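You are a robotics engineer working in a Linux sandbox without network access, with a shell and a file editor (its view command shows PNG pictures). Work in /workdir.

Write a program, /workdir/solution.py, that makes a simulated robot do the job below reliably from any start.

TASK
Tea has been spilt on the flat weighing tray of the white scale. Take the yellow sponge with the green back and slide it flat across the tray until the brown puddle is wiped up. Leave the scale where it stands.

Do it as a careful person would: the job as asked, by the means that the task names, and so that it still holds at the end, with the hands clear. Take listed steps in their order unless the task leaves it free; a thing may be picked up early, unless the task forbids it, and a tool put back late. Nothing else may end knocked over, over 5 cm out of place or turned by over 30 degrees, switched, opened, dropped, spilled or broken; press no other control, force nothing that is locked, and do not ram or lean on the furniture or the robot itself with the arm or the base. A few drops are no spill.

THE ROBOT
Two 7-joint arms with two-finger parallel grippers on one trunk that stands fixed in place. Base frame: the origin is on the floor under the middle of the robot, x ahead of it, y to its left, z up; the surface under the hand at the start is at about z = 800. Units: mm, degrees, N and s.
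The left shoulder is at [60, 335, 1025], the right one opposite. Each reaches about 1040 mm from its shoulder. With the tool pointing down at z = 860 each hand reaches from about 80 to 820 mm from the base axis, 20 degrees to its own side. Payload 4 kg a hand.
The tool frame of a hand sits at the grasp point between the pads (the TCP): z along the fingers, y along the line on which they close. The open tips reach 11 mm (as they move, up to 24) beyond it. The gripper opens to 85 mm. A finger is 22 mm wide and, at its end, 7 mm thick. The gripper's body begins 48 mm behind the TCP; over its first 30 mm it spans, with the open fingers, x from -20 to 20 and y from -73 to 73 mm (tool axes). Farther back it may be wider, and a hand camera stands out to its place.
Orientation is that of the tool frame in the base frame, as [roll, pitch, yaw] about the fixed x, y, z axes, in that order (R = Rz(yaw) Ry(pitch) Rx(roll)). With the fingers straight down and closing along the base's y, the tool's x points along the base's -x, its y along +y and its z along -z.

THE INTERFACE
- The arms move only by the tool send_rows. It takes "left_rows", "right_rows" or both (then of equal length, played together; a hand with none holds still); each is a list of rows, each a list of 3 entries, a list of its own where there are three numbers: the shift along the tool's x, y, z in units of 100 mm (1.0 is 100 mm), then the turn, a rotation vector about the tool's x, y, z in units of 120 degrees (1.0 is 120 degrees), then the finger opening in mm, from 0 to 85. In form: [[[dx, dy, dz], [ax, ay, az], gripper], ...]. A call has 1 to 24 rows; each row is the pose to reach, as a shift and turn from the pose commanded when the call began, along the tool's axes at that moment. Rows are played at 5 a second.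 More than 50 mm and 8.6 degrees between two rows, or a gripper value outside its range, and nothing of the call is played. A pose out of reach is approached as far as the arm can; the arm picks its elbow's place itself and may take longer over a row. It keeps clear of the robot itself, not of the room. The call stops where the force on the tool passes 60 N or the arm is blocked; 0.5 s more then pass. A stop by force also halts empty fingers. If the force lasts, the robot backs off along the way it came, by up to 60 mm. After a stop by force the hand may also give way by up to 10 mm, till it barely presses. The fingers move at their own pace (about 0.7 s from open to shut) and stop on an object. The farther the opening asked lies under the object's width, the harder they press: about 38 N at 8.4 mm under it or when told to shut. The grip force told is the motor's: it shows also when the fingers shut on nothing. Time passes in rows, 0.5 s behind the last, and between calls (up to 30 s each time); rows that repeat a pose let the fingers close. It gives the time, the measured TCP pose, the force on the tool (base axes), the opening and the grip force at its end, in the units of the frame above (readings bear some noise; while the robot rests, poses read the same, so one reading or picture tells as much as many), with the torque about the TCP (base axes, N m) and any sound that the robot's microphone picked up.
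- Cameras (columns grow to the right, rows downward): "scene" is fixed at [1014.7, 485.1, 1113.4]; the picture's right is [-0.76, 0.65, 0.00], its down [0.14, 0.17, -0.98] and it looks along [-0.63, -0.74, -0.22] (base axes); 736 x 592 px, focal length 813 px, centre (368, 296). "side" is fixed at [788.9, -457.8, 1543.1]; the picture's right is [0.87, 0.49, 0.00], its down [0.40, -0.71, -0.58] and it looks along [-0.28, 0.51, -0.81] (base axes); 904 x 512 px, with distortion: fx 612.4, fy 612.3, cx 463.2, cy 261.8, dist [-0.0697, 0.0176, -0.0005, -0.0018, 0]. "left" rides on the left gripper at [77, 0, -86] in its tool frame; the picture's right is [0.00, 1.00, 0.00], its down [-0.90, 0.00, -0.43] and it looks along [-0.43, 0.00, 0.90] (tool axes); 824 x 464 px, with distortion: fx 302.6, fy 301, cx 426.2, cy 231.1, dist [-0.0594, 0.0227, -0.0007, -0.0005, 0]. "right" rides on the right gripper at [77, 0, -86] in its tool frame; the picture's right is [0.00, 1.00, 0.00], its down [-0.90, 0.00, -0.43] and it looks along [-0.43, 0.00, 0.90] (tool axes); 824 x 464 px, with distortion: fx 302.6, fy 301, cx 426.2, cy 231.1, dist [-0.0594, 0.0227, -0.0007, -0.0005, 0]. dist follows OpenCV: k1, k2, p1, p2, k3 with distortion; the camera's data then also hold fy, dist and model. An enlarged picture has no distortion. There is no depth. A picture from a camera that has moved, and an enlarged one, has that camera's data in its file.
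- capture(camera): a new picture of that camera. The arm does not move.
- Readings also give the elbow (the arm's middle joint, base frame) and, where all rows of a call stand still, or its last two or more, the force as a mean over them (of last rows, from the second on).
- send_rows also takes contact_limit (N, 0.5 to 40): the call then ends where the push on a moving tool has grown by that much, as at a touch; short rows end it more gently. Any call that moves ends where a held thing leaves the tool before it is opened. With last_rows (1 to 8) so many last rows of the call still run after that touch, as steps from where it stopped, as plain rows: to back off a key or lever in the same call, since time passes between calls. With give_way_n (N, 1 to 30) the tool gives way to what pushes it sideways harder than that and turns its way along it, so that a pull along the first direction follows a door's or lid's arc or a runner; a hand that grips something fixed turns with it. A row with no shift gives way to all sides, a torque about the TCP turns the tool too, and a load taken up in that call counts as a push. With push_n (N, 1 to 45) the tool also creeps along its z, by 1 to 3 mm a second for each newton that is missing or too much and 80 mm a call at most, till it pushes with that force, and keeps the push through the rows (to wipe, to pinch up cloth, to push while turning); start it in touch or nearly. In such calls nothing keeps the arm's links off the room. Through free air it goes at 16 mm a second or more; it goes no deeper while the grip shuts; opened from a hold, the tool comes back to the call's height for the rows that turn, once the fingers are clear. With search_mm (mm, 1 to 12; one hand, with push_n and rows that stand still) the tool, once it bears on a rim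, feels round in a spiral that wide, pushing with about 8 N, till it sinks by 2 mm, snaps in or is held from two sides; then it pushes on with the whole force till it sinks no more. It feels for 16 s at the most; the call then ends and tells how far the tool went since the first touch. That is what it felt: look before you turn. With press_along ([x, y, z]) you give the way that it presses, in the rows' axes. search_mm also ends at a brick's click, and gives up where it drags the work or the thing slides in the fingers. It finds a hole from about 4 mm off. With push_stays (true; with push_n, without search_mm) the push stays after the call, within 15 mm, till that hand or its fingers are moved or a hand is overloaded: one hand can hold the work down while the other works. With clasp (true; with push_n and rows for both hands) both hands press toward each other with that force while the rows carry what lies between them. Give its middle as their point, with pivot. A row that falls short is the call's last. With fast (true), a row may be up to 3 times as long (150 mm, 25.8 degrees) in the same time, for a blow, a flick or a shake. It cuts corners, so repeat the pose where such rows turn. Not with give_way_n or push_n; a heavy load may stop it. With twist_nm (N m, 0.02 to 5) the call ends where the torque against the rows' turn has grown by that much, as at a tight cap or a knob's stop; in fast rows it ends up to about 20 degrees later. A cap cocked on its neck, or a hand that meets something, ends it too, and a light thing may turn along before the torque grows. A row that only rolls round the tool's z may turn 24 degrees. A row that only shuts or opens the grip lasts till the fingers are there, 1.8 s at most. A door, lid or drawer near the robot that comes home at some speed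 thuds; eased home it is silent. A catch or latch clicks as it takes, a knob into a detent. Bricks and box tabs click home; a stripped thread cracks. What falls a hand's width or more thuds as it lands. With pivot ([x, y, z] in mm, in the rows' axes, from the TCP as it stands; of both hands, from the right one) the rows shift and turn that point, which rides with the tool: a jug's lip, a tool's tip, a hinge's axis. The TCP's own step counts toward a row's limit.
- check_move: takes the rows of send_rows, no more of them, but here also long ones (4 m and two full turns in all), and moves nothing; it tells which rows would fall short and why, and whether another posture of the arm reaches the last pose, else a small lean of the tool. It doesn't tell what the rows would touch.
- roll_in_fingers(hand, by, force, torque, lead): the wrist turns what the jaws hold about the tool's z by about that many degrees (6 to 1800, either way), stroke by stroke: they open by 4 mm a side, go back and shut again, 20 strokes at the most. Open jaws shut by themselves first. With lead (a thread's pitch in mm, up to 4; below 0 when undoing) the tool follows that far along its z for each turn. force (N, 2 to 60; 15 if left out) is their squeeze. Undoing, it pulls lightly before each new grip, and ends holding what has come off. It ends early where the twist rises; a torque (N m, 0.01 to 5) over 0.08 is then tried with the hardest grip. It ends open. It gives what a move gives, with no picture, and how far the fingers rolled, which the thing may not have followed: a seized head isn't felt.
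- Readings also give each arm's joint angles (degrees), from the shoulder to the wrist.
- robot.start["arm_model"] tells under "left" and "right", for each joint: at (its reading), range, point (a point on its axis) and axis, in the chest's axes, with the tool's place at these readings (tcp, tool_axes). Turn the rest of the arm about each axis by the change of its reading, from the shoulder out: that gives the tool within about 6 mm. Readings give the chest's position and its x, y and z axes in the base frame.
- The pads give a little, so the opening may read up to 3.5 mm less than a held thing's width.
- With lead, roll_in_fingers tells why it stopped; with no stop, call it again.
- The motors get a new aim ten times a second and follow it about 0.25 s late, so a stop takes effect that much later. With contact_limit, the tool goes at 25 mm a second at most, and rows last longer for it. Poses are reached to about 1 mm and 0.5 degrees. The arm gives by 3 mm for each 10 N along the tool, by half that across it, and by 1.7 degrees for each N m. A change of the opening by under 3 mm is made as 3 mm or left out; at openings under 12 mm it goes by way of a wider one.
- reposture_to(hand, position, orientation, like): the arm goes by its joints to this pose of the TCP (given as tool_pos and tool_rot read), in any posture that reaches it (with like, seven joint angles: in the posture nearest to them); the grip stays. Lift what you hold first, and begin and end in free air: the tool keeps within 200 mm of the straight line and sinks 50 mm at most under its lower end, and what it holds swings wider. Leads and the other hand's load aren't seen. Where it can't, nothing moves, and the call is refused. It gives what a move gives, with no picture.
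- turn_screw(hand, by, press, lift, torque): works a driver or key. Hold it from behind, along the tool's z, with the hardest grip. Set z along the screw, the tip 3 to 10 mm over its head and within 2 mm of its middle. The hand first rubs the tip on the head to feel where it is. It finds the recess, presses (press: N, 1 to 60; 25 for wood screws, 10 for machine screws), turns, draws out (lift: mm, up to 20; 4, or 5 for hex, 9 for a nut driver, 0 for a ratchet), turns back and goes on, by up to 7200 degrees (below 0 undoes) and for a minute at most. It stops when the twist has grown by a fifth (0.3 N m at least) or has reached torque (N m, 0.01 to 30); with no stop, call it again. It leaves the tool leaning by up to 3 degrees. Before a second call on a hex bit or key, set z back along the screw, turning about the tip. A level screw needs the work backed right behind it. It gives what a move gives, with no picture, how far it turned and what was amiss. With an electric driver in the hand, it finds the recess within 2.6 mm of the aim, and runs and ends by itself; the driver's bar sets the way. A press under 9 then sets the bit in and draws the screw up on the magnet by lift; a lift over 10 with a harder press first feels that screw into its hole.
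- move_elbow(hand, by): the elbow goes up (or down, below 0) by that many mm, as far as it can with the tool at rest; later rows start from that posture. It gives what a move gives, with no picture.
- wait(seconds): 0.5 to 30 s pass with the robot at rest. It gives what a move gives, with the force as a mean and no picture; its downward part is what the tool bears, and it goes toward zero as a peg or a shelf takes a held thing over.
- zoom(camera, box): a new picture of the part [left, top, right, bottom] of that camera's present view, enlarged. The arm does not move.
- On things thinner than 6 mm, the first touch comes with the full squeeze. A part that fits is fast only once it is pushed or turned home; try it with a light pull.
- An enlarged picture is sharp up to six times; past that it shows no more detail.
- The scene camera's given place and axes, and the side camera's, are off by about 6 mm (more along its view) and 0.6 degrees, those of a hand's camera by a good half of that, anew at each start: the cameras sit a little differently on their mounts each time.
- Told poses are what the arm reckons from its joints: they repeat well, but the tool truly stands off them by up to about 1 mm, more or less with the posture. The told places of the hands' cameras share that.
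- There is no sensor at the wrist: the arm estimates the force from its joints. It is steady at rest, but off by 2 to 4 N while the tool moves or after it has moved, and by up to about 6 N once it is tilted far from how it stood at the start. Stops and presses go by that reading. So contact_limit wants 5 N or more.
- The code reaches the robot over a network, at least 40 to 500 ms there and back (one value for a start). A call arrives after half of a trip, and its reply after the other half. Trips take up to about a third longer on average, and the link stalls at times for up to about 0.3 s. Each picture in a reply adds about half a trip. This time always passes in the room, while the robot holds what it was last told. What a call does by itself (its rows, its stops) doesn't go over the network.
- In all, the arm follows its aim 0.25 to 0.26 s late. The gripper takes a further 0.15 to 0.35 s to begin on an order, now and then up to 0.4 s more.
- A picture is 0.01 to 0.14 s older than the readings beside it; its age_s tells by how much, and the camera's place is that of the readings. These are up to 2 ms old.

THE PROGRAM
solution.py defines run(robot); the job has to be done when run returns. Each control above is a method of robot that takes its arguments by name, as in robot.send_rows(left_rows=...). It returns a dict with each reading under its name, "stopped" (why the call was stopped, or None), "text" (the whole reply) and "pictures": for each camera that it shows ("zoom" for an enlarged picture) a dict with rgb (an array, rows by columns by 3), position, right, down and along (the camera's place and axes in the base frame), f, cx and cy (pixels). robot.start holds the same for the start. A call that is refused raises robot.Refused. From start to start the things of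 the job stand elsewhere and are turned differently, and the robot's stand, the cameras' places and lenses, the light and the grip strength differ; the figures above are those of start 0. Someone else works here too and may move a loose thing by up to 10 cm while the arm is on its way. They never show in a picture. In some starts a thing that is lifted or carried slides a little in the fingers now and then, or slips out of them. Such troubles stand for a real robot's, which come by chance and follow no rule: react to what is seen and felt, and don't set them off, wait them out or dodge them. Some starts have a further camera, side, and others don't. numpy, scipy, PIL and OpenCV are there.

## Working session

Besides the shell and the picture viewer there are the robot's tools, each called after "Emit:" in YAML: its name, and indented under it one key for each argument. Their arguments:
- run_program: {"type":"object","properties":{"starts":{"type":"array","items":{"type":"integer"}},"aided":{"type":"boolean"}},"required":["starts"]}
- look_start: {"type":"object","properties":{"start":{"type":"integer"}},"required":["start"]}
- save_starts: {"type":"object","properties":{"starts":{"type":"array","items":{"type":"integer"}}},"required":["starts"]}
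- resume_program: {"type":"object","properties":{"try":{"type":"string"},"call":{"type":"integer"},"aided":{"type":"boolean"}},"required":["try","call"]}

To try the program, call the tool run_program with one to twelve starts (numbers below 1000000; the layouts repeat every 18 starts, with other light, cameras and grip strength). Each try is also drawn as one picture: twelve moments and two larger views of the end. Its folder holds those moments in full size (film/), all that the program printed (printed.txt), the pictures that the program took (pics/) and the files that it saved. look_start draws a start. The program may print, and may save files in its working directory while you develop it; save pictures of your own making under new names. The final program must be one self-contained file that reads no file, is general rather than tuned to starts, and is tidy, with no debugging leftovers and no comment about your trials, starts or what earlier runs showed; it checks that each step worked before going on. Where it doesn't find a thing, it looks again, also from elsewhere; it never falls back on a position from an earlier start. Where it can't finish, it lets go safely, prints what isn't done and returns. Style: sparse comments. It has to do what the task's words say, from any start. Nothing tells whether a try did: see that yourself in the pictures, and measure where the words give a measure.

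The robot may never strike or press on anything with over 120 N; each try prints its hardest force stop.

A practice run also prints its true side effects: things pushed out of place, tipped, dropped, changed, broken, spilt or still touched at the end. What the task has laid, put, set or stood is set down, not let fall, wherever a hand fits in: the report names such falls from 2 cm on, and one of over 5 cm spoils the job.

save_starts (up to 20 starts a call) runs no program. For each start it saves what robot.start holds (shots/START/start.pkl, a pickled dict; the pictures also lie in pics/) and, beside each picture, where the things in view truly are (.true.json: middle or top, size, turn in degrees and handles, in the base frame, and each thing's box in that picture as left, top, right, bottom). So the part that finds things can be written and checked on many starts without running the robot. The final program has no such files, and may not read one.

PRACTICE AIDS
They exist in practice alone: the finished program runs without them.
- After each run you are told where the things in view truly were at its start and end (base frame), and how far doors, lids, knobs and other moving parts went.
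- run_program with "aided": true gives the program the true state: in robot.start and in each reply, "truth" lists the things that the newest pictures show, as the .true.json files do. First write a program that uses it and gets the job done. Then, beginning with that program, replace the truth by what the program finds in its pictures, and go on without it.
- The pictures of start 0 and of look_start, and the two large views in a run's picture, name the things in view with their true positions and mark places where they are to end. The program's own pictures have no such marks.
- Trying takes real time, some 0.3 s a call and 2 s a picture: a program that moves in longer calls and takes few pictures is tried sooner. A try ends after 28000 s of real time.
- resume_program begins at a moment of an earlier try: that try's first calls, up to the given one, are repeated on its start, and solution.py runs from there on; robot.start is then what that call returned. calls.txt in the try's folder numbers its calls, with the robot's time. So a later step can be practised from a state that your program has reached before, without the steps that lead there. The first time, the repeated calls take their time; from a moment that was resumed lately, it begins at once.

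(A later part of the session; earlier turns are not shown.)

Emit:
run_program:
  starts: [52209,567280,933365,311790,783571,79178,203037,151558,456587]

```text
start 52209: the program ran to its end; ended at 154 s after 110 calls; force stops 0; side effects: none; picture: runs/013_start52209/film.png
truly, at the start (base frame, mm): sponge middle [407.0, -20.0, 816.0]; mailing box lid middle [656.0, -250.0, 842.0], turned to -0.0 degrees (shut 0.0, open 115.0); kraft mailing box middle [665.0, -250.0, 821.0], turned -90.0 degrees; jade blue cord spool middle [703.0, 209.0, 922.0], turned -90.0 degrees; whale-fall blue cord spool middle [703.0, 239.0, 922.0], turned -90.0 degrees; bench scale tare button middle [644.0, -105.0, 819.0], slid to -0.0 (shut 0.0, open 2.0); kraft sample tray middle [720.0, 230.0, 944.0], turned -90.0 degrees; navy twin pack middle [662.0, 90.0, 814.0], turned -93.0 degrees; moonlight blue cord spool middle [732.0, 238.0, 956.0], turned -90.0 degrees; prussian blue cord spool middle [703.0, 268.0, 922.0], turned -90.0 degrees; wrapped striped spool middle [657.0, 182.0, 813.0], turned -106.0 degrees; slate twin pack middle [670.0, 136.0, 814.0], turned -110.0 degrees; red cord sample sachet middle [650.0, -415.0, 801.0], turned -86.0 degrees; wave blue cord spool middle [732.0, 268.0, 956.0], turned -90.0 degrees; iceland blue cord spool middle [703.0, 298.0, 922.0], turned -90.0 degrees; wrapped purple cone middle [688.0, 215.0, 815.0], turned -100.0 degrees
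truly, at the end (base frame, mm): sponge middle [406.0, -20.0, 816.0]; spray bottle trigger middle [488.0, -657.0, 1025.0], turned to -0.0 degrees (shut 0.0, open 20.0); iceland blue cord spool middle [703.0, 298.0, 922.0], turned -90.0 degrees; sea blue cord spool middle [732.0, 297.0, 956.0], turned -90.0 degrees; prussian blue cord spool middle [703.0, 268.0, 922.0], turned -90.0 degrees; wave blue cord spool middle [732.0, 268.0, 956.0], turned -90.0 degrees; wrapped lilac spool middle [627.0, 441.0, 814.0], turned 174.0 degrees; whale-fall blue cord spool middle [703.0, 239.0, 922.0], turned -90.0 degrees; moonlight blue cord spool middle [732.0, 238.0, 956.0], turned -90.0 degrees; wrapped coral spool middle [638.0, 486.0, 814.0], turned 72.0 degrees; red cord sample sachet middle [650.0, -415.0, 801.0], turned -86.0 degrees; kraft sample tray middle [720.0, 230.0, 944.0], turned -90.0 degrees; wrapped dusky rose spool middle [650.0, 308.0, 815.0], turned -17.0 degrees; jade blue cord spool middle [703.0, 209.0, 922.0], turned -90.0 degrees; green cord sample sachet middle [640.0, -495.0, 801.0], turned -96.0 degrees; mailing box lid middle [656.0, -250.0, 842.0], turned to -0.0 degrees (shut 0.0, open 115.0)
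truly, parts that move: mailing box lid turns from 0 (shut) to 115 (open) degrees: -0 at the start, -0 to -0 on the way, -0 at the end; bench scale tare button slides from 0 (shut) to 2 (open) mm: -0 at the start, -0 to -0 on the way, -0 at the end; spray bottle trigger turns from 0 (shut) to 20 (open) degrees: -0 at the start, -0 to -0 on the way, -0 at the end
The tea is wiped up and the sponge is back in its place.

start 567280: the program ran to its end; ended at 165 s after 112 calls; force stops 0; side effects: none; picture: runs/013_start567280/film.png
truly, at the start (base frame, mm): sponge middle [424.0, 77.0, 816.0]; jade blue cord spool middle [753.0, 209.0, 922.0], turned -90.0 degrees; whale-fall blue cord spool middle [753.0, 239.0, 922.0], turned -90.0 degrees; prussian blue cord spool middle [753.0, 268.0, 922.0], turned -90.0 degrees; iceland blue cord spool middle [753.0, 298.0, 922.0], turned -90.0 degrees; kraft sample tray middle [770.0, 230.0, 944.0], turned -90.0 degrees; moonlight blue cord spool middle [782.0, 238.0, 956.0], turned -90.0 degrees; wave blue cord spool middle [782.0, 268.0, 956.0], turned -90.0 degrees; sea blue cord spool middle [782.0, 297.0, 956.0], turned -90.0 degrees; wrapped striped spool middle [707.0, 182.0, 813.0], turned -106.0 degrees; wrapped dusky rose spool middle [699.0, 308.0, 815.0], turned -17.0 degrees; wrapped purple cone middle [738.0, 216.0, 815.0], turned -100.0 degrees; slate twin pack middle [720.0, 137.0, 814.0], turned -110.0 degrees; navy twin pack middle [712.0, 90.0, 814.0], turned -93.0 degrees; wrapped plum spool middle [746.0, 296.0, 815.0], turned -111.0 degrees; purple twin pack middle [752.0, 252.0, 814.0], turned -110.0 degrees
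truly, at the end (base frame, mm): sponge middle [421.0, 81.0, 816.0]; spray bottle trigger middle [538.0, -657.0, 1025.0], turned to -0.0 degrees (shut 0.0, open 20.0); iceland blue cord spool middle [753.0, 298.0, 922.0], turned -90.0 degrees; wrapped lilac spool middle [677.0, 442.0, 814.0], turned 174.0 degrees; sea blue cord spool middle [782.0, 297.0, 956.0], turned -90.0 degrees; prussian blue cord spool middle [753.0, 268.0, 922.0], turned -90.0 degrees; wave blue cord spool middle [782.0, 268.0, 956.0], turned -90.0 degrees; wrapped coral spool middle [688.0, 486.0, 814.0], turned 72.0 degrees; red cord sample sachet middle [700.0, -415.0, 801.0], turned -86.0 degrees; whale-fall blue cord spool middle [753.0, 239.0, 922.0], turned -90.0 degrees; spray bottle middle [570.0, -675.0, 935.0], turned -30.0 degrees; wrapped dusky rose spool middle [699.0, 308.0, 815.0], turned -17.0 degrees; green cord sample sachet middle [690.0, -495.0, 801.0], turned -96.0 degrees; moonlight blue cord spool middle [782.0, 238.0, 956.0], turned -90.0 degrees; mailing box lid middle [706.0, -250.0, 842.0], turned to -0.0 degrees (shut 0.0, open 115.0); kraft sample tray middle [770.0, 230.0, 944.0], turned -90.0 degrees
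truly, parts that move: mailing box lid turns from 0 (shut) to 115 (open) degrees: -0 at the start, -0 to -0 on the way, -0 at the end; bench scale tare button slides from 0 (shut) to 2 (open) mm: -0 at the start, -0 to -0 on the way, -0 at the end; spray bottle trigger turns from 0 (shut) to 20 (open) degrees: -0 at the start, -0 to -0 on the way, -0 at the end; printer lid turns from 0 (shut) to 105 (open) degrees: -0 at the start, -0 to -0 on the way, -0 at the end
The tea is wiped up and the sponge is back in its place.

start 933365: the program ran to its end; ended at 192 s after 118 calls; force stops 0; side effects: none; picture: runs/013_start933365/film.png
truly, at the start (base frame, mm): sponge middle [380.0, 21.0, 816.0]; jade blue cord spool middle [703.0, 259.0, 922.0], turned -90.0 degrees; whale-fall blue cord spool middle [703.0, 289.0, 922.0], turned -90.0 degrees; moonlight blue cord spool middle [732.0, 288.0, 956.0], turned -90.0 degrees; kraft sample tray middle [720.0, 280.0, 944.0], turned -90.0 degrees; prussian blue cord spool middle [703.0, 318.0, 922.0], turned -90.0 degrees; wave blue cord spool middle [732.0, 318.0, 956.0], turned -90.0 degrees; iceland blue cord spool middle [703.0, 348.0, 922.0], turned -90.0 degrees; sea blue cord spool middle [732.0, 347.0, 956.0], turned -90.0 degrees; wrapped striped spool middle [657.0, 232.0, 813.0], turned -106.0 degrees; slate twin pack middle [670.0, 187.0, 814.0], turned -110.0 degrees; wrapped purple cone middle [688.0, 266.0, 815.0], turned -100.0 degrees; navy twin pack middle [662.0, 140.0, 814.0], turned -93.0 degrees; wrapped dusky rose spool middle [649.0, 358.0, 815.0], turned -17.0 degrees; mailing box lid middle [656.0, -200.0, 842.0], turned to -0.0 degrees (shut 0.0, open 115.0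); purple twin pack middle [702.0, 302.0, 814.0], turned -110.0 degrees
truly, at the end (base frame, mm): sponge middle [379.0, 22.0, 816.0]; spray bottle trigger middle [488.0, -607.0, 1025.0], turned to -0.0 degrees (shut 0.0, open 20.0); iceland blue cord spool middle [703.0, 348.0, 922.0], turned -90.0 degrees; sea blue cord spool middle [732.0, 347.0, 956.0], turned -90.0 degrees; prussian blue cord spool middle [703.0, 318.0, 922.0], turned -90.0 degrees; wave blue cord spool middle [732.0, 318.0, 956.0], turned -90.0 degrees; whale-fall blue cord spool middle [703.0, 289.0, 922.0], turned -90.0 degrees; moonlight blue cord spool middle [732.0, 288.0, 956.0], turned -90.0 degrees; kraft sample tray middle [720.0, 280.0, 944.0], turned -90.0 degrees; spray bottle middle [520.0, -625.0, 935.0], turned -30.0 degrees; jade blue cord spool middle [703.0, 259.0, 922.0], turned -90.0 degrees; wrapped lilac spool middle [627.0, 492.0, 814.0], turned 174.0 degrees; wrapped dusky rose spool middle [649.0, 358.0, 815.0], turned -17.0 degrees; green cord sample sachet middle [640.0, -445.0, 801.0], turned -96.0 degrees; red cord sample sachet middle [650.0, -365.0, 801.0], turned -86.0 degrees; wrapped coral spool middle [638.0, 536.0, 814.0], turned 72.0 degrees
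truly, parts that move: mailing box lid turns from 0 (shut) to 115 (open) degrees: -0 at the start, -0 to -0 on the way, -0 at the end; bench scale tare button slides from 0 (shut) to 2 (open) mm: -0 at the start, -0 to -0 on the way, -0 at the end; spray bottle trigger turns from 0 (shut) to 20 (open) degrees: -0 at the start, -0 to -0 on the way, -0 at the end; sealer arm turns from 0 (shut) to 24 (open) degrees: -0 at the start, -0 to -0 on the way, -0 at the end; printer power switch turns from -12 (shut) to 12 (open) degrees: -12 at the start, -12 to -12 on the way, -12 at the end; print button slides from 0 (shut) to 2 (open) mm: -0 at the start, -0 to -0 on the way, -0 at the end; printer lid turns from 0 (shut) to 105 (open) degrees: -0 at the start, -0 to -0 on the way, -0 at the end
The tea is wiped up and the sponge is back in its place.

start 311790: the program ran to its end; ended at 123 s after 67 calls; force stops 0; side effects: none; picture: runs/013_start311790/film.png
truly, at the start (base frame, mm): sponge middle [584.0, 76.0, 816.0]; iceland blue cord spool middle [803.0, 298.0, 922.0], turned -90.0 degrees; prussian blue cord spool middle [803.0, 268.0, 922.0], turned -90.0 degrees; whale-fall blue cord spool middle [803.0, 239.0, 922.0], turned -90.0 degrees; wrapped dusky rose spool middle [750.0, 308.0, 815.0], turned -17.0 degrees; jade blue cord spool middle [803.0, 209.0, 922.0], turned -90.0 degrees; sea blue cord spool middle [832.0, 297.0, 956.0], turned -90.0 degrees; wave blue cord spool middle [832.0, 268.0, 956.0], turned -90.0 degrees; kraft sample tray middle [820.0, 230.0, 944.0], turned -90.0 degrees; moonlight blue cord spool middle [832.0, 238.0, 956.0], turned -90.0 degrees; wrapped striped spool middle [757.0, 182.0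, 813.0], turned -106.0 degrees; wrapped lilac spool middle [727.0, 441.0, 814.0], turned 174.0 degrees; wrapped purple cone middle [788.0, 215.0, 815.0], turned -100.0 degrees; wrapped plum spool middle [796.0, 296.0, 815.0], turned -111.0 degrees; purple twin pack middle [803.0, 251.0, 814.0], turned -110.0 degrees; slate twin pack middle [770.0, 136.0, 814.0], turned -110.0 degrees
truly, at the end (base frame, mm): sponge middle [582.0, 77.0, 816.0]; wrapped lilac spool middle [727.0, 441.0, 814.0], turned 174.0 degrees; spray bottle middle [620.0, -675.0, 935.0], turned -30.0 degrees; iceland blue cord spool middle [803.0, 298.0, 922.0], turned -90.0 degrees; prussian blue cord spool middle [803.0, 268.0, 922.0], turned -90.0 degrees; wrapped coral spool middle [738.0, 486.0, 814.0], turned 72.0 degrees; sea blue cord spool middle [832.0, 297.0, 956.0], turned -90.0 degrees; wrapped dusky rose spool middle [750.0, 308.0, 815.0], turned -17.0 degrees; whale-fall blue cord spool middle [803.0, 239.0, 922.0], turned -90.0 degrees; wave blue cord spool middle [832.0, 268.0, 956.0], turned -90.0 degrees; mailing box lid middle [756.0, -250.0, 842.0], turned to -0.0 degrees (shut 0.0, open 115.0); moonlight blue cord spool middle [832.0, 238.0, 956.0], turned -90.0 degrees; jade blue cord spool middle [803.0, 209.0, 922.0], turned -90.0 degrees; kraft sample tray middle [820.0, 230.0, 944.0], turned -90.0 degrees; clear pack of orange cord middle [787.0, 414.0, 815.0], turned -90.0 degrees; kraft mailing box middle [765.0, -250.0, 821.0], turned -90.0 degrees
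truly, parts that move: mailing box lid turns from 0 (shut) to 115 (open) degrees: -0 at the start, -0 to -0 on the way, -0 at the end; bench scale tare button slides from 0 (shut) to 2 (open) mm: -0 at the start, -0 to -0 on the way, -0 at the end; printer power switch turns from -12 (shut) to 12 (open) degrees: -12 at the start, -12 to -12 on the way, -12 at the end; printer lid turns from 0 (shut) to 105 (open) degrees: -0 at the start, -0 to -0 on the way, -0 at the end
The tea is wiped up and the sponge is back in its place.

start 783571: the program ran to its end; ended at 119 s after 69 calls; force stops 0; side effects: none; picture: runs/013_start783571/film.png
truly, at the start (base frame, mm): sponge middle [570.0, -193.0, 816.0]; mailing box lid middle [706.0, -250.0, 842.0], turned to -0.0 degrees (shut 0.0, open 115.0); kraft mailing box middle [715.0, -250.0, 821.0], turned -90.0 degrees; jade blue cord spool middle [753.0, 209.0, 922.0], turned -90.0 degrees; whale-fall blue cord spool middle [753.0, 239.0, 922.0], turned -90.0 degrees; bench scale tare button middle [694.0, -105.0, 819.0], slid to -0.0 (shut 0.0, open 2.0); prussian blue cord spool middle [753.0, 268.0, 922.0], turned -90.0 degrees; kraft sample tray middle [770.0, 230.0, 944.0], turned -90.0 degrees; moonlight blue cord spool middle [782.0, 238.0, 956.0], turned -90.0 degrees; wrapped striped spool middle [707.0, 182.0, 813.0], turned -106.0 degrees; red cord sample sachet middle [700.0, -415.0, 801.0], turned -86.0 degrees; navy twin pack middle [712.0, 90.0, 814.0], turned -93.0 degrees; slate twin pack middle [720.0, 136.0, 814.0], turned -110.0 degrees; iceland blue cord spool middle [753.0, 298.0, 922.0], turned -90.0 degrees; wave blue cord spool middle [782.0, 268.0, 956.0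], turned -90.0 degrees; wrapped purple cone middle [738.0, 215.0, 815.0], turned -100.0 degrees
truly, at the end (base frame, mm): sponge middle [571.0, -190.0, 816.0]; spray bottle trigger middle [538.0, -657.0, 1025.0], turned to -0.0 degrees (shut 0.0, open 20.0); iceland blue cord spool middle [753.0, 298.0, 922.0], turned -90.0 degrees; wrapped lilac spool middle [677.0, 441.0, 814.0], turned 174.0 degrees; sea blue cord spool middle [782.0, 297.0, 956.0], turned -90.0 degrees; prussian blue cord spool middle [753.0, 268.0, 922.0], turned -90.0 degrees; wave blue cord spool middle [782.0, 268.0, 956.0], turned -90.0 degrees; wrapped coral spool middle [688.0, 486.0, 814.0], turned 72.0 degrees; red cord sample sachet middle [700.0, -415.0, 801.0], turned -86.0 degrees; whale-fall blue cord spool middle [753.0, 239.0, 922.0], turned -90.0 degrees; spray bottle middle [570.0, -675.0, 935.0], turned -30.0 degrees; green cord sample sachet middle [690.0, -495.0, 801.0], turned -96.0 degrees; wrapped dusky rose spool middle [700.0, 308.0, 815.0], turned -17.0 degrees; moonlight blue cord spool middle [782.0, 238.0, 956.0], turned -90.0 degrees; mailing box lid middle [706.0, -250.0, 842.0], turned to -0.0 degrees (shut 0.0, open 115.0); kraft sample tray middle [770.0, 230.0, 944.0], turned -90.0 degrees
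truly, parts that move: mailing box lid turns from 0 (shut) to 115 (open) degrees: -0 at the start, -0 to -0 on the way, -0 at the end; bench scale tare button slides from 0 (shut) to 2 (open) mm: -0 at the start, -0 to -0 on the way, -0 at the end; spray bottle trigger turns from 0 (shut) to 20 (open) degrees: -0 at the start, -0 to -0 on the way, -0 at the end; printer power switch turns from -12 (shut) to 12 (open) degrees: -12 at the start, -12 to -12 on the way, -12 at the end; print button slides from 0 (shut) to 2 (open) mm: -0 at the start, -0 to -0 on the way, -0 at the end; printer lid turns from 0 (shut) to 105 (open) degrees: -0 at the start, -0 to -0 on the way, -0 at the end
The tea is wiped up and the sponge is back in its place.

start 79178: the program ran to its end; ended at 117 s after 67 calls; force stops 0; side effects: none; picture: runs/013_start79178/film.png
truly, at the start (base frame, mm): sponge middle [509.0, -16.0, 816.0]; jade blue cord spool middle [753.0, 259.0, 922.0], turned -90.0 degrees; whale-fall blue cord spool middle [753.0, 289.0, 922.0], turned -90.0 degrees; navy twin pack middle [712.0, 140.0, 814.0], turned -93.0 degrees; wrapped striped spool middle [707.0, 232.0, 813.0], turned -106.0 degrees; mailing box lid middle [706.0, -200.0, 842.0], turned to -0.0 degrees (shut 0.0, open 115.0); slate twin pack middle [720.0, 186.0, 814.0], turned -110.0 degrees; kraft sample tray middle [770.0, 280.0, 944.0], turned -90.0 degrees; prussian blue cord spool middle [753.0, 318.0, 922.0], turned -90.0 degrees; wrapped purple cone middle [738.0, 265.0, 815.0], turned -100.0 degrees; iceland blue cord spool middle [753.0, 348.0, 922.0], turned -90.0 degrees; kraft mailing box middle [715.0, -200.0, 821.0], turned -90.0 degrees; sea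 blue cord spool middle [782.0, 347.0, 956.0], turned -90.0 degrees; red cord sample sachet middle [700.0, -365.0, 801.0], turned -86.0 degrees; wrapped dusky rose spool middle [700.0, 358.0, 815.0], turned -17.0 degrees; wrapped red and teal spool middle [771.0, 224.0, 818.0], turned -103.0 degrees
truly, at the end (base frame, mm): sponge middle [512.0, -14.0, 816.0]; spray bottle trigger middle [538.0, -607.0, 1025.0], turned to -0.0 degrees (shut 0.0, open 20.0); spray bottle middle [570.0, -625.0, 935.0], turned -30.0 degrees; iceland blue cord spool middle [753.0, 348.0, 922.0], turned -90.0 degrees; prussian blue cord spool middle [753.0, 318.0, 922.0], turned -90.0 degrees; whale-fall blue cord spool middle [753.0, 289.0, 922.0], turned -90.0 degrees; jade blue cord spool middle [753.0, 259.0, 922.0], turned -90.0 degrees; wrapped lilac spool middle [677.0, 491.0, 814.0], turned 174.0 degrees; kraft sample tray middle [770.0, 280.0, 944.0], turned -90.0 degrees; green cord sample sachet middle [690.0, -445.0, 801.0], turned -96.0 degrees; red cord sample sachet middle [700.0, -365.0, 801.0], turned -86.0 degrees; wrapped coral spool middle [688.0, 536.0, 814.0], turned 72.0 degrees; yellow cord sample sachet middle [700.0, -525.0, 801.0], turned -81.0 degrees; clear pack of orange cord middle [737.0, 464.0, 815.0], turned -90.0 degrees; wrapped plum spool middle [746.0, 346.0, 815.0], turned -111.0 degrees; mailing box lid middle [706.0, -200.0, 842.0], turned to -0.0 degrees (shut 0.0, open 115.0)
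truly, parts that move: mailing box lid turns from 0 (shut) to 115 (open) degrees: -0 at the start, -0 to -0 on the way, -0 at the end; bench scale tare button slides from 0 (shut) to 2 (open) mm: -0 at the start, -0 to -0 on the way, -0 at the end; spray bottle trigger turns from 0 (shut) to 20 (open) degrees: -0 at the start, -0 to -0 on the way, -0 at the end; printer power switch turns from -12 (shut) to 12 (open) degrees: -12 at the start, -12 to -12 on the way, -12 at the end; print button slides from 0 (shut) to 2 (open) mm: -0 at the start, -0 to -0 on the way, -0 at the end; printer lid turns from 0 (shut) to 105 (open) degrees: -0 at the start, -0 to -0 on the way, -0 at the end
The tea is wiped up and the sponge is back in its place.

start 203037: the program ran to its end; ended at 122 s after 65 calls; force stops 0; side effects: none; picture: runs/013_start203037/film.png
truly, at the start (base frame, mm): sponge middle [490.0, -68.0, 816.0]; mailing box lid middle [706.0, -150.0, 842.0], turned to -0.0 degrees (shut 0.0, open 115.0); jade blue cord spool middle [753.0, 309.0, 922.0], turned -90.0 degrees; whale-fall blue cord spool middle [753.0, 339.0, 922.0], turned -90.0 degrees; kraft mailing box middle [715.0, -150.0, 821.0], turned -90.0 degrees; red cord sample sachet middle [700.0, -315.0, 801.0], turned -86.0 degrees; prussian blue cord spool middle [753.0, 368.0, 922.0], turned -90.0 degrees; wrapped striped spool middle [707.0, 282.0, 813.0], turned -106.0 degrees; kraft sample tray middle [770.0, 330.0, 944.0], turned -90.0 degrees; navy twin pack middle [712.0, 190.0, 814.0], turned -93.0 degrees; slate twin pack middle [720.0, 236.0, 814.0], turned -110.0 degrees; iceland blue cord spool middle [753.0, 398.0, 922.0], turned -90.0 degrees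; wave blue cord spool middle [782.0, 368.0, 956.0], turned -90.0 degrees; wrapped purple cone middle [738.0, 315.0, 815.0], turned -100.0 degrees; sea blue cord spool middle [782.0, 397.0, 956.0], turned -90.0 degrees; green cord sample sachet middle [690.0, -395.0, 801.0], turned -96.0 degrees
truly, at the end (base frame, mm): sponge middle [489.0, -66.0, 816.0]; spray bottle trigger middle [538.0, -557.0, 1025.0], turned to -0.0 degrees (shut 0.0, open 20.0); spray bottle middle [570.0, -575.0, 935.0], turned -30.0 degrees; iceland blue cord spool middle [753.0, 398.0, 922.0], turned -90.0 degrees; prussian blue cord spool middle [753.0, 368.0, 922.0], turned -90.0 degrees; whale-fall blue cord spool middle [753.0, 339.0, 922.0], turned -90.0 degrees; sea blue cord spool middle [782.0, 397.0, 956.0], turned -90.0 degrees; wave blue cord spool middle [782.0, 368.0, 956.0], turned -90.0 degrees; jade blue cord spool middle [753.0, 309.0, 922.0], turned -90.0 degrees; kraft sample tray middle [770.0, 330.0, 944.0], turned -90.0 degrees; green cord sample sachet middle [690.0, -395.0, 801.0], turned -96.0 degrees; wrapped dusky rose spool middle [700.0, 408.0, 815.0], turned -17.0 degrees; yellow cord sample sachet middle [700.0, -475.0, 801.0], turned -81.0 degrees; red cord sample sachet middle [700.0, -315.0, 801.0], turned -86.0 degrees; wrapped lilac spool middle [677.0, 541.0, 814.0], turned 174.0 degrees; wrapped striped spool middle [707.0, 282.0, 813.0], turned -106.0 degrees
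truly, parts that move: mailing box lid turns from 0 (shut) to 115 (open) degrees: -0 at the start, -0 to -0 on the way, -0 at the end; bench scale tare button slides from 0 (shut) to 2 (open) mm: -0 at the start, -0 to -0 on the way, -0 at the end; spray bottle trigger turns from 0 (shut) to 20 (open) degrees: -0 at the start, -0 to -0 on the way, -0 at the end
The tea is wiped up and the sponge is back in its place.

start 151558: the program ran to its end; ended at 194 s after 120 calls; force stops 0; side effects: none; picture: runs/013_start151558/film.png
truly, at the start (base frame, mm): sponge middle [382.0, -260.0, 816.0]; navy twin pack middle [662.0, 140.0, 814.0], turned -93.0 degrees; bench scale tare button middle [644.0, -55.0, 819.0], slid to -0.0 (shut 0.0, open 2.0); spray bottle trigger middle [488.0, -607.0, 1025.0], turned to -0.0 degrees (shut 0.0, open 20.0); slate twin pack middle [670.0, 186.0, 814.0], turned -110.0 degrees; jade blue cord spool middle [703.0, 259.0, 922.0], turned -90.0 degrees; wrapped striped spool middle [657.0, 232.0, 813.0], turned -106.0 degrees; mailing box lid middle [656.0, -200.0, 842.0], turned to -0.0 degrees (shut 0.0, open 115.0); whale-fall blue cord spool middle [703.0, 289.0, 922.0], turned -90.0 degrees; kraft sample tray middle [720.0, 280.0, 944.0], turned -90.0 degrees; red cord sample sachet middle [650.0, -365.0, 801.0], turned -86.0 degrees; bench scale middle [730.0, 0.0, 809.0], turned -90.0 degrees; moonlight blue cord spool middle [732.0, 288.0, 956.0], turned -90.0 degrees; wrapped purple cone middle [688.0, 265.0, 815.0], turned -100.0 degrees; prussian blue cord spool middle [703.0, 318.0, 922.0], turned -90.0 degrees; kraft mailing box middle [665.0, -200.0, 821.0], turned -90.0 degrees
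truly, at the end (base frame, mm): sponge middle [379.0, -259.0, 816.0]; spray bottle trigger middle [488.0, -607.0, 1025.0], turned to -0.0 degrees (shut 0.0, open 20.0); iceland blue cord spool middle [703.0, 348.0, 922.0], turned -90.0 degrees; prussian blue cord spool middle [703.0, 318.0, 922.0], turned -90.0 degrees; wave blue cord spool middle [732.0, 318.0, 956.0], turned -90.0 degrees; whale-fall blue cord spool middle [703.0, 289.0, 922.0], turned -90.0 degrees; moonlight blue cord spool middle [732.0, 288.0, 956.0], turned -90.0 degrees; kraft sample tray middle [720.0, 280.0, 944.0], turned -90.0 degrees; spray bottle middle [520.0, -625.0, 935.0], turned -30.0 degrees; jade blue cord spool middle [703.0, 259.0, 922.0], turned -90.0 degrees; wrapped lilac spool middle [627.0, 491.0, 814.0], turned 174.0 degrees; wrapped dusky rose spool middle [650.0, 358.0, 815.0], turned -17.0 degrees; green cord sample sachet middle [640.0, -445.0, 801.0], turned -96.0 degrees; red cord sample sachet middle [650.0, -365.0, 801.0], turned -86.0 degrees; wrapped coral spool middle [638.0, 536.0, 814.0], turned 72.0 degrees; clear pack of orange cord middle [687.0, 464.0, 815.0], turned -90.0 degrees
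truly, parts that move: bench scale tare button slides from 0 (shut) to 2 (open) mm: -0 at the start, -0 to -0 on the way, -0 at the end; spray bottle trigger turns from 0 (shut) to 20 (open) degrees: -0 at the start, -0 to -0 on the way, -0 at the end; mailing box lid turns from 0 (shut) to 115 (open) degrees: -0 at the start, -0 to -0 on the way, -0 at the end; printer power switch turns from -12 (shut) to 12 (open) degrees: -12 at the start, -12 to -12 on the way, -12 at the end; print button slides from 0 (shut) to 2 (open) mm: -0 at the start, -0 to -0 on the way, -0 at the end; printer lid turns from 0 (shut) to 105 (open) degrees: -0 at the start, -0 to -0 on the way, -0 at the end; sealer arm turns from 0 (shut) to 24 (open) degrees: -0 at the start, -0 to -0 on the way, -0 at the end; top stock pedestal drawer slides from 0 (shut) to 455 (open) mm: 0 at the start, 0 to 0 on the way, 0 at the end
The tea is wiped up and the sponge is back in its place.

start 456587: the program ran to its end; ended at 185 s after 119 calls; force stops 0; side effects: none; picture: runs/013_start456587/film.png
truly, at the start (base frame, mm): sponge middle [421.0, -108.0, 816.0]; jade blue cord spool middle [753.0, 259.0, 922.0], turned -90.0 degrees; mailing box lid middle [706.0, -200.0, 842.0], turned to -0.0 degrees (shut 0.0, open 115.0); whale-fall blue cord spool middle [753.0, 289.0, 922.0], turned -90.0 degrees; kraft sample tray middle [770.0, 280.0, 944.0], turned -90.0 degrees; moonlight blue cord spool middle [782.0, 288.0, 956.0], turned -90.0 degrees; prussian blue cord spool middle [753.0, 318.0, 922.0], turned -90.0 degrees; navy twin pack middle [712.0, 140.0, 814.0], turned -93.0 degrees; wrapped striped spool middle [707.0, 232.0, 813.0], turned -106.0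 degrees; wave blue cord spool middle [782.0, 318.0, 956.0], turned -90.0 degrees; slate twin pack middle [720.0, 187.0, 814.0], turned -110.0 degrees; kraft mailing box middle [715.0, -200.0, 821.0], turned -90.0 degrees; iceland blue cord spool middle [753.0, 348.0, 922.0], turned -90.0 degrees; bench scale tare button middle [694.0, -55.0, 819.0], slid to -0.0 (shut 0.0, open 2.0); sea blue cord spool middle [782.0, 347.0, 956.0], turned -90.0 degrees; wrapped purple cone middle [738.0, 266.0, 815.0], turned -100.0 degrees
truly, at the end (base frame, mm): sponge middle [423.0, -107.0, 816.0]; spray bottle trigger middle [538.0, -607.0, 1025.0], turned to -0.0 degrees (shut 0.0, open 20.0); spray bottle middle [570.0, -625.0, 935.0], turned -30.0 degrees; iceland blue cord spool middle [753.0, 348.0, 922.0], turned -90.0 degrees; prussian blue cord spool middle [753.0, 318.0, 922.0], turned -90.0 degrees; sea blue cord spool middle [782.0, 347.0, 956.0], turned -90.0 degrees; whale-fall blue cord spool middle [753.0, 289.0, 922.0], turned -90.0 degrees; wave blue cord spool middle [782.0, 318.0, 956.0], turned -90.0 degrees; moonlight blue cord spool middle [782.0, 288.0, 956.0], turned -90.0 degrees; jade blue cord spool middle [753.0, 259.0, 922.0], turned -90.0 degrees; kraft sample tray middle [770.0, 280.0, 944.0], turned -90.0 degrees; wrapped lilac spool middle [677.0, 492.0, 814.0], turned 174.0 degrees; green cord sample sachet middle [690.0, -445.0, 801.0], turned -96.0 degrees; wrapped dusky rose spool middle [699.0, 358.0, 815.0], turned -17.0 degrees; red cord sample sachet middle [700.0, -365.0, 801.0], turned -86.0 degrees; wrapped coral spool middle [688.0, 536.0, 814.0], turned 72.0 degrees
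truly, parts that move: mailing box lid turns from 0 (shut) to 115 (open) degrees: -0 at the start, -0 to -0 on the way, -0 at the end; bench scale tare button slides from 0 (shut) to 2 (open) mm: -0 at the start, -0 to -0 on the way, -0 at the end; spray bottle trigger turns from 0 (shut) to 20 (open) degrees: -0 at the start, -0 to -0 on the way, -0 at the end; printer power switch turns from -12 (shut) to 12 (open) degrees: -12 at the start, -12 to -12 on the way, -12 at the end; print button slides from 0 (shut) to 2 (open) mm: -0 at the start, -0 to -0 on the way, -0 at the end; sealer arm turns from 0 (shut) to 24 (open) degrees: -0 at the start, -0 to -0 on the way, -0 at the end
The tea is wiped up and the sponge is back in its place.
```

```bash
cd /workdir && cat endsheet.py && python3 endsheet.py viz/end_012.png 'runs/012_*' && python3 endsheet.py viz/end_013.png 'runs/013_*' && for d in runs/012_* runs/013_*; do echo "$d: $(cat $d/printed.txt | tr '\n' '|')"; done; ls runs/013_start52209 runs/013_start52209/film runs/013_start52209/pics
```

```text
import sys,glob,json,numpy as np,cv2
from tools import *
import core
ims=[];labs=[]
for d in sorted(sum((glob.glob(a) for a in sys.argv[2:]),[]),key=lambda d:int(d.split('start')[1])):
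    found=[]
    for f in sorted(glob.glob(d+'/pics/*.png')):
        if f.split('/')[-1].startswith('000'): continue
        p=pic(f)
        if p['position'][2]<1080 or p['along'][2]<-0.985: continue
        t=core.see_tray(p)
        if t: found.append((p,t))
    row=[]
    for p,t in (found[0],found[-1]):
        u,v=np.meshgrid(np.linspace(-100,100,200),np.linspace(125,-125,250))
        ax=t.axes if t.axes[0,0]>0 else -t.axes
        P=t.centre+np.c_[v.ravel(),-u.ravel()]@ax
        px=project(p,np.c_[P,np.full(len(P),818.)]).astype(np.float32).reshape(250,200,2)
        row.append(cv2.remap(p['rgb'],px[...,0],px[...,1],cv2.INTER_LINEAR))
    ims.append(np.hstack(row+[np.zeros((250,8,3),np.uint8)]));labs.append(d.split('start')[1])
sheet(ims,4,sys.argv[1],labs)
runs/012_start319321: The tea is wiped up and the sponge is back in its place.|
runs/012_start440931: The tea is wiped up and the sponge is back in its place.|
runs/012_start643256: The tea is wiped up and the sponge is back in its place.|
runs/012_start752796: The tea is wiped up and the sponge is back in its place.|
runs/012_start787165: The tea is wiped up and the sponge is back in its place.|
runs/012_start832487: The tea is wiped up and the sponge is back in its place.|
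runs/012_start890808: The tea is wiped up and the sponge is back in its place.|
runs/012_start893036: The tea is wiped up and the sponge is back in its place.|
runs/012_start956038: The tea is wiped up and the sponge is back in its place.|
runs/013_start151558: The tea is wiped up and the sponge is back in its place.|
runs/013_start203037: The tea is wiped up and the sponge is back in its place.|
runs/013_start311790: The tea is wiped up and the sponge is back in its place.|
runs/013_start456587: The tea is wiped up and the sponge is back in its place.|
runs/013_start52209: The tea is wiped up and the sponge is back in its place.|
runs/013_start567280: The tea is wiped up and the sponge is back in its place.|
runs/013_start783571: The tea is wiped up and the sponge is back in its place.|
runs/013_start79178: The tea is wiped up and the sponge is back in its place.|
runs/013_start933365: The tea is wiped up and the sponge is back in its place.|
runs/013_start52209:
calls.txt
film
film.png
pics
printed.txt
solution.py

runs/013_start52209/film:
00_0s.png
01_18s.png
02_36s.png
03_47s.png
04_59s.png
05_70s.png
06_86s.png
07_97s.png
08_109s.png
09_123s.png
10_145s.png
11_154s.png

runs/013_start52209/pics:
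000_left.json
000_left.png
000_right.json
000_right.png
000_scene.json
000_scene.png
000_side.json
000_side.png
009_right.json
009_right.png
010_right.json
010_right.png
011_left.json
011_left.png
016_right.json
016_right.png
018_right.json
018_right.png
022_right.json
022_right.png
024_right.json
024_right.png
027_right.json
027_right.png
036_right.json
036_right.png
037_right.json
037_right.png
041_right.json
041_right.png
044_right.json
044_right.png
047_right.json
047_right.png
050_right.json
050_right.png
052_right.json
052_right.png
057_right.json
057_right.png
094_right.json
094_right.png
105_right.json
105_right.png
106_right.json
106_right.png
110_right.json
110_right.png
113_right.json
113_right.png
116_right.json
116_right.png
118_right.json
118_right.png
121_right.json
121_right.png
130_right.json
130_right.png
131_right.json
131_right.png
132_left.json
132_left.png
```

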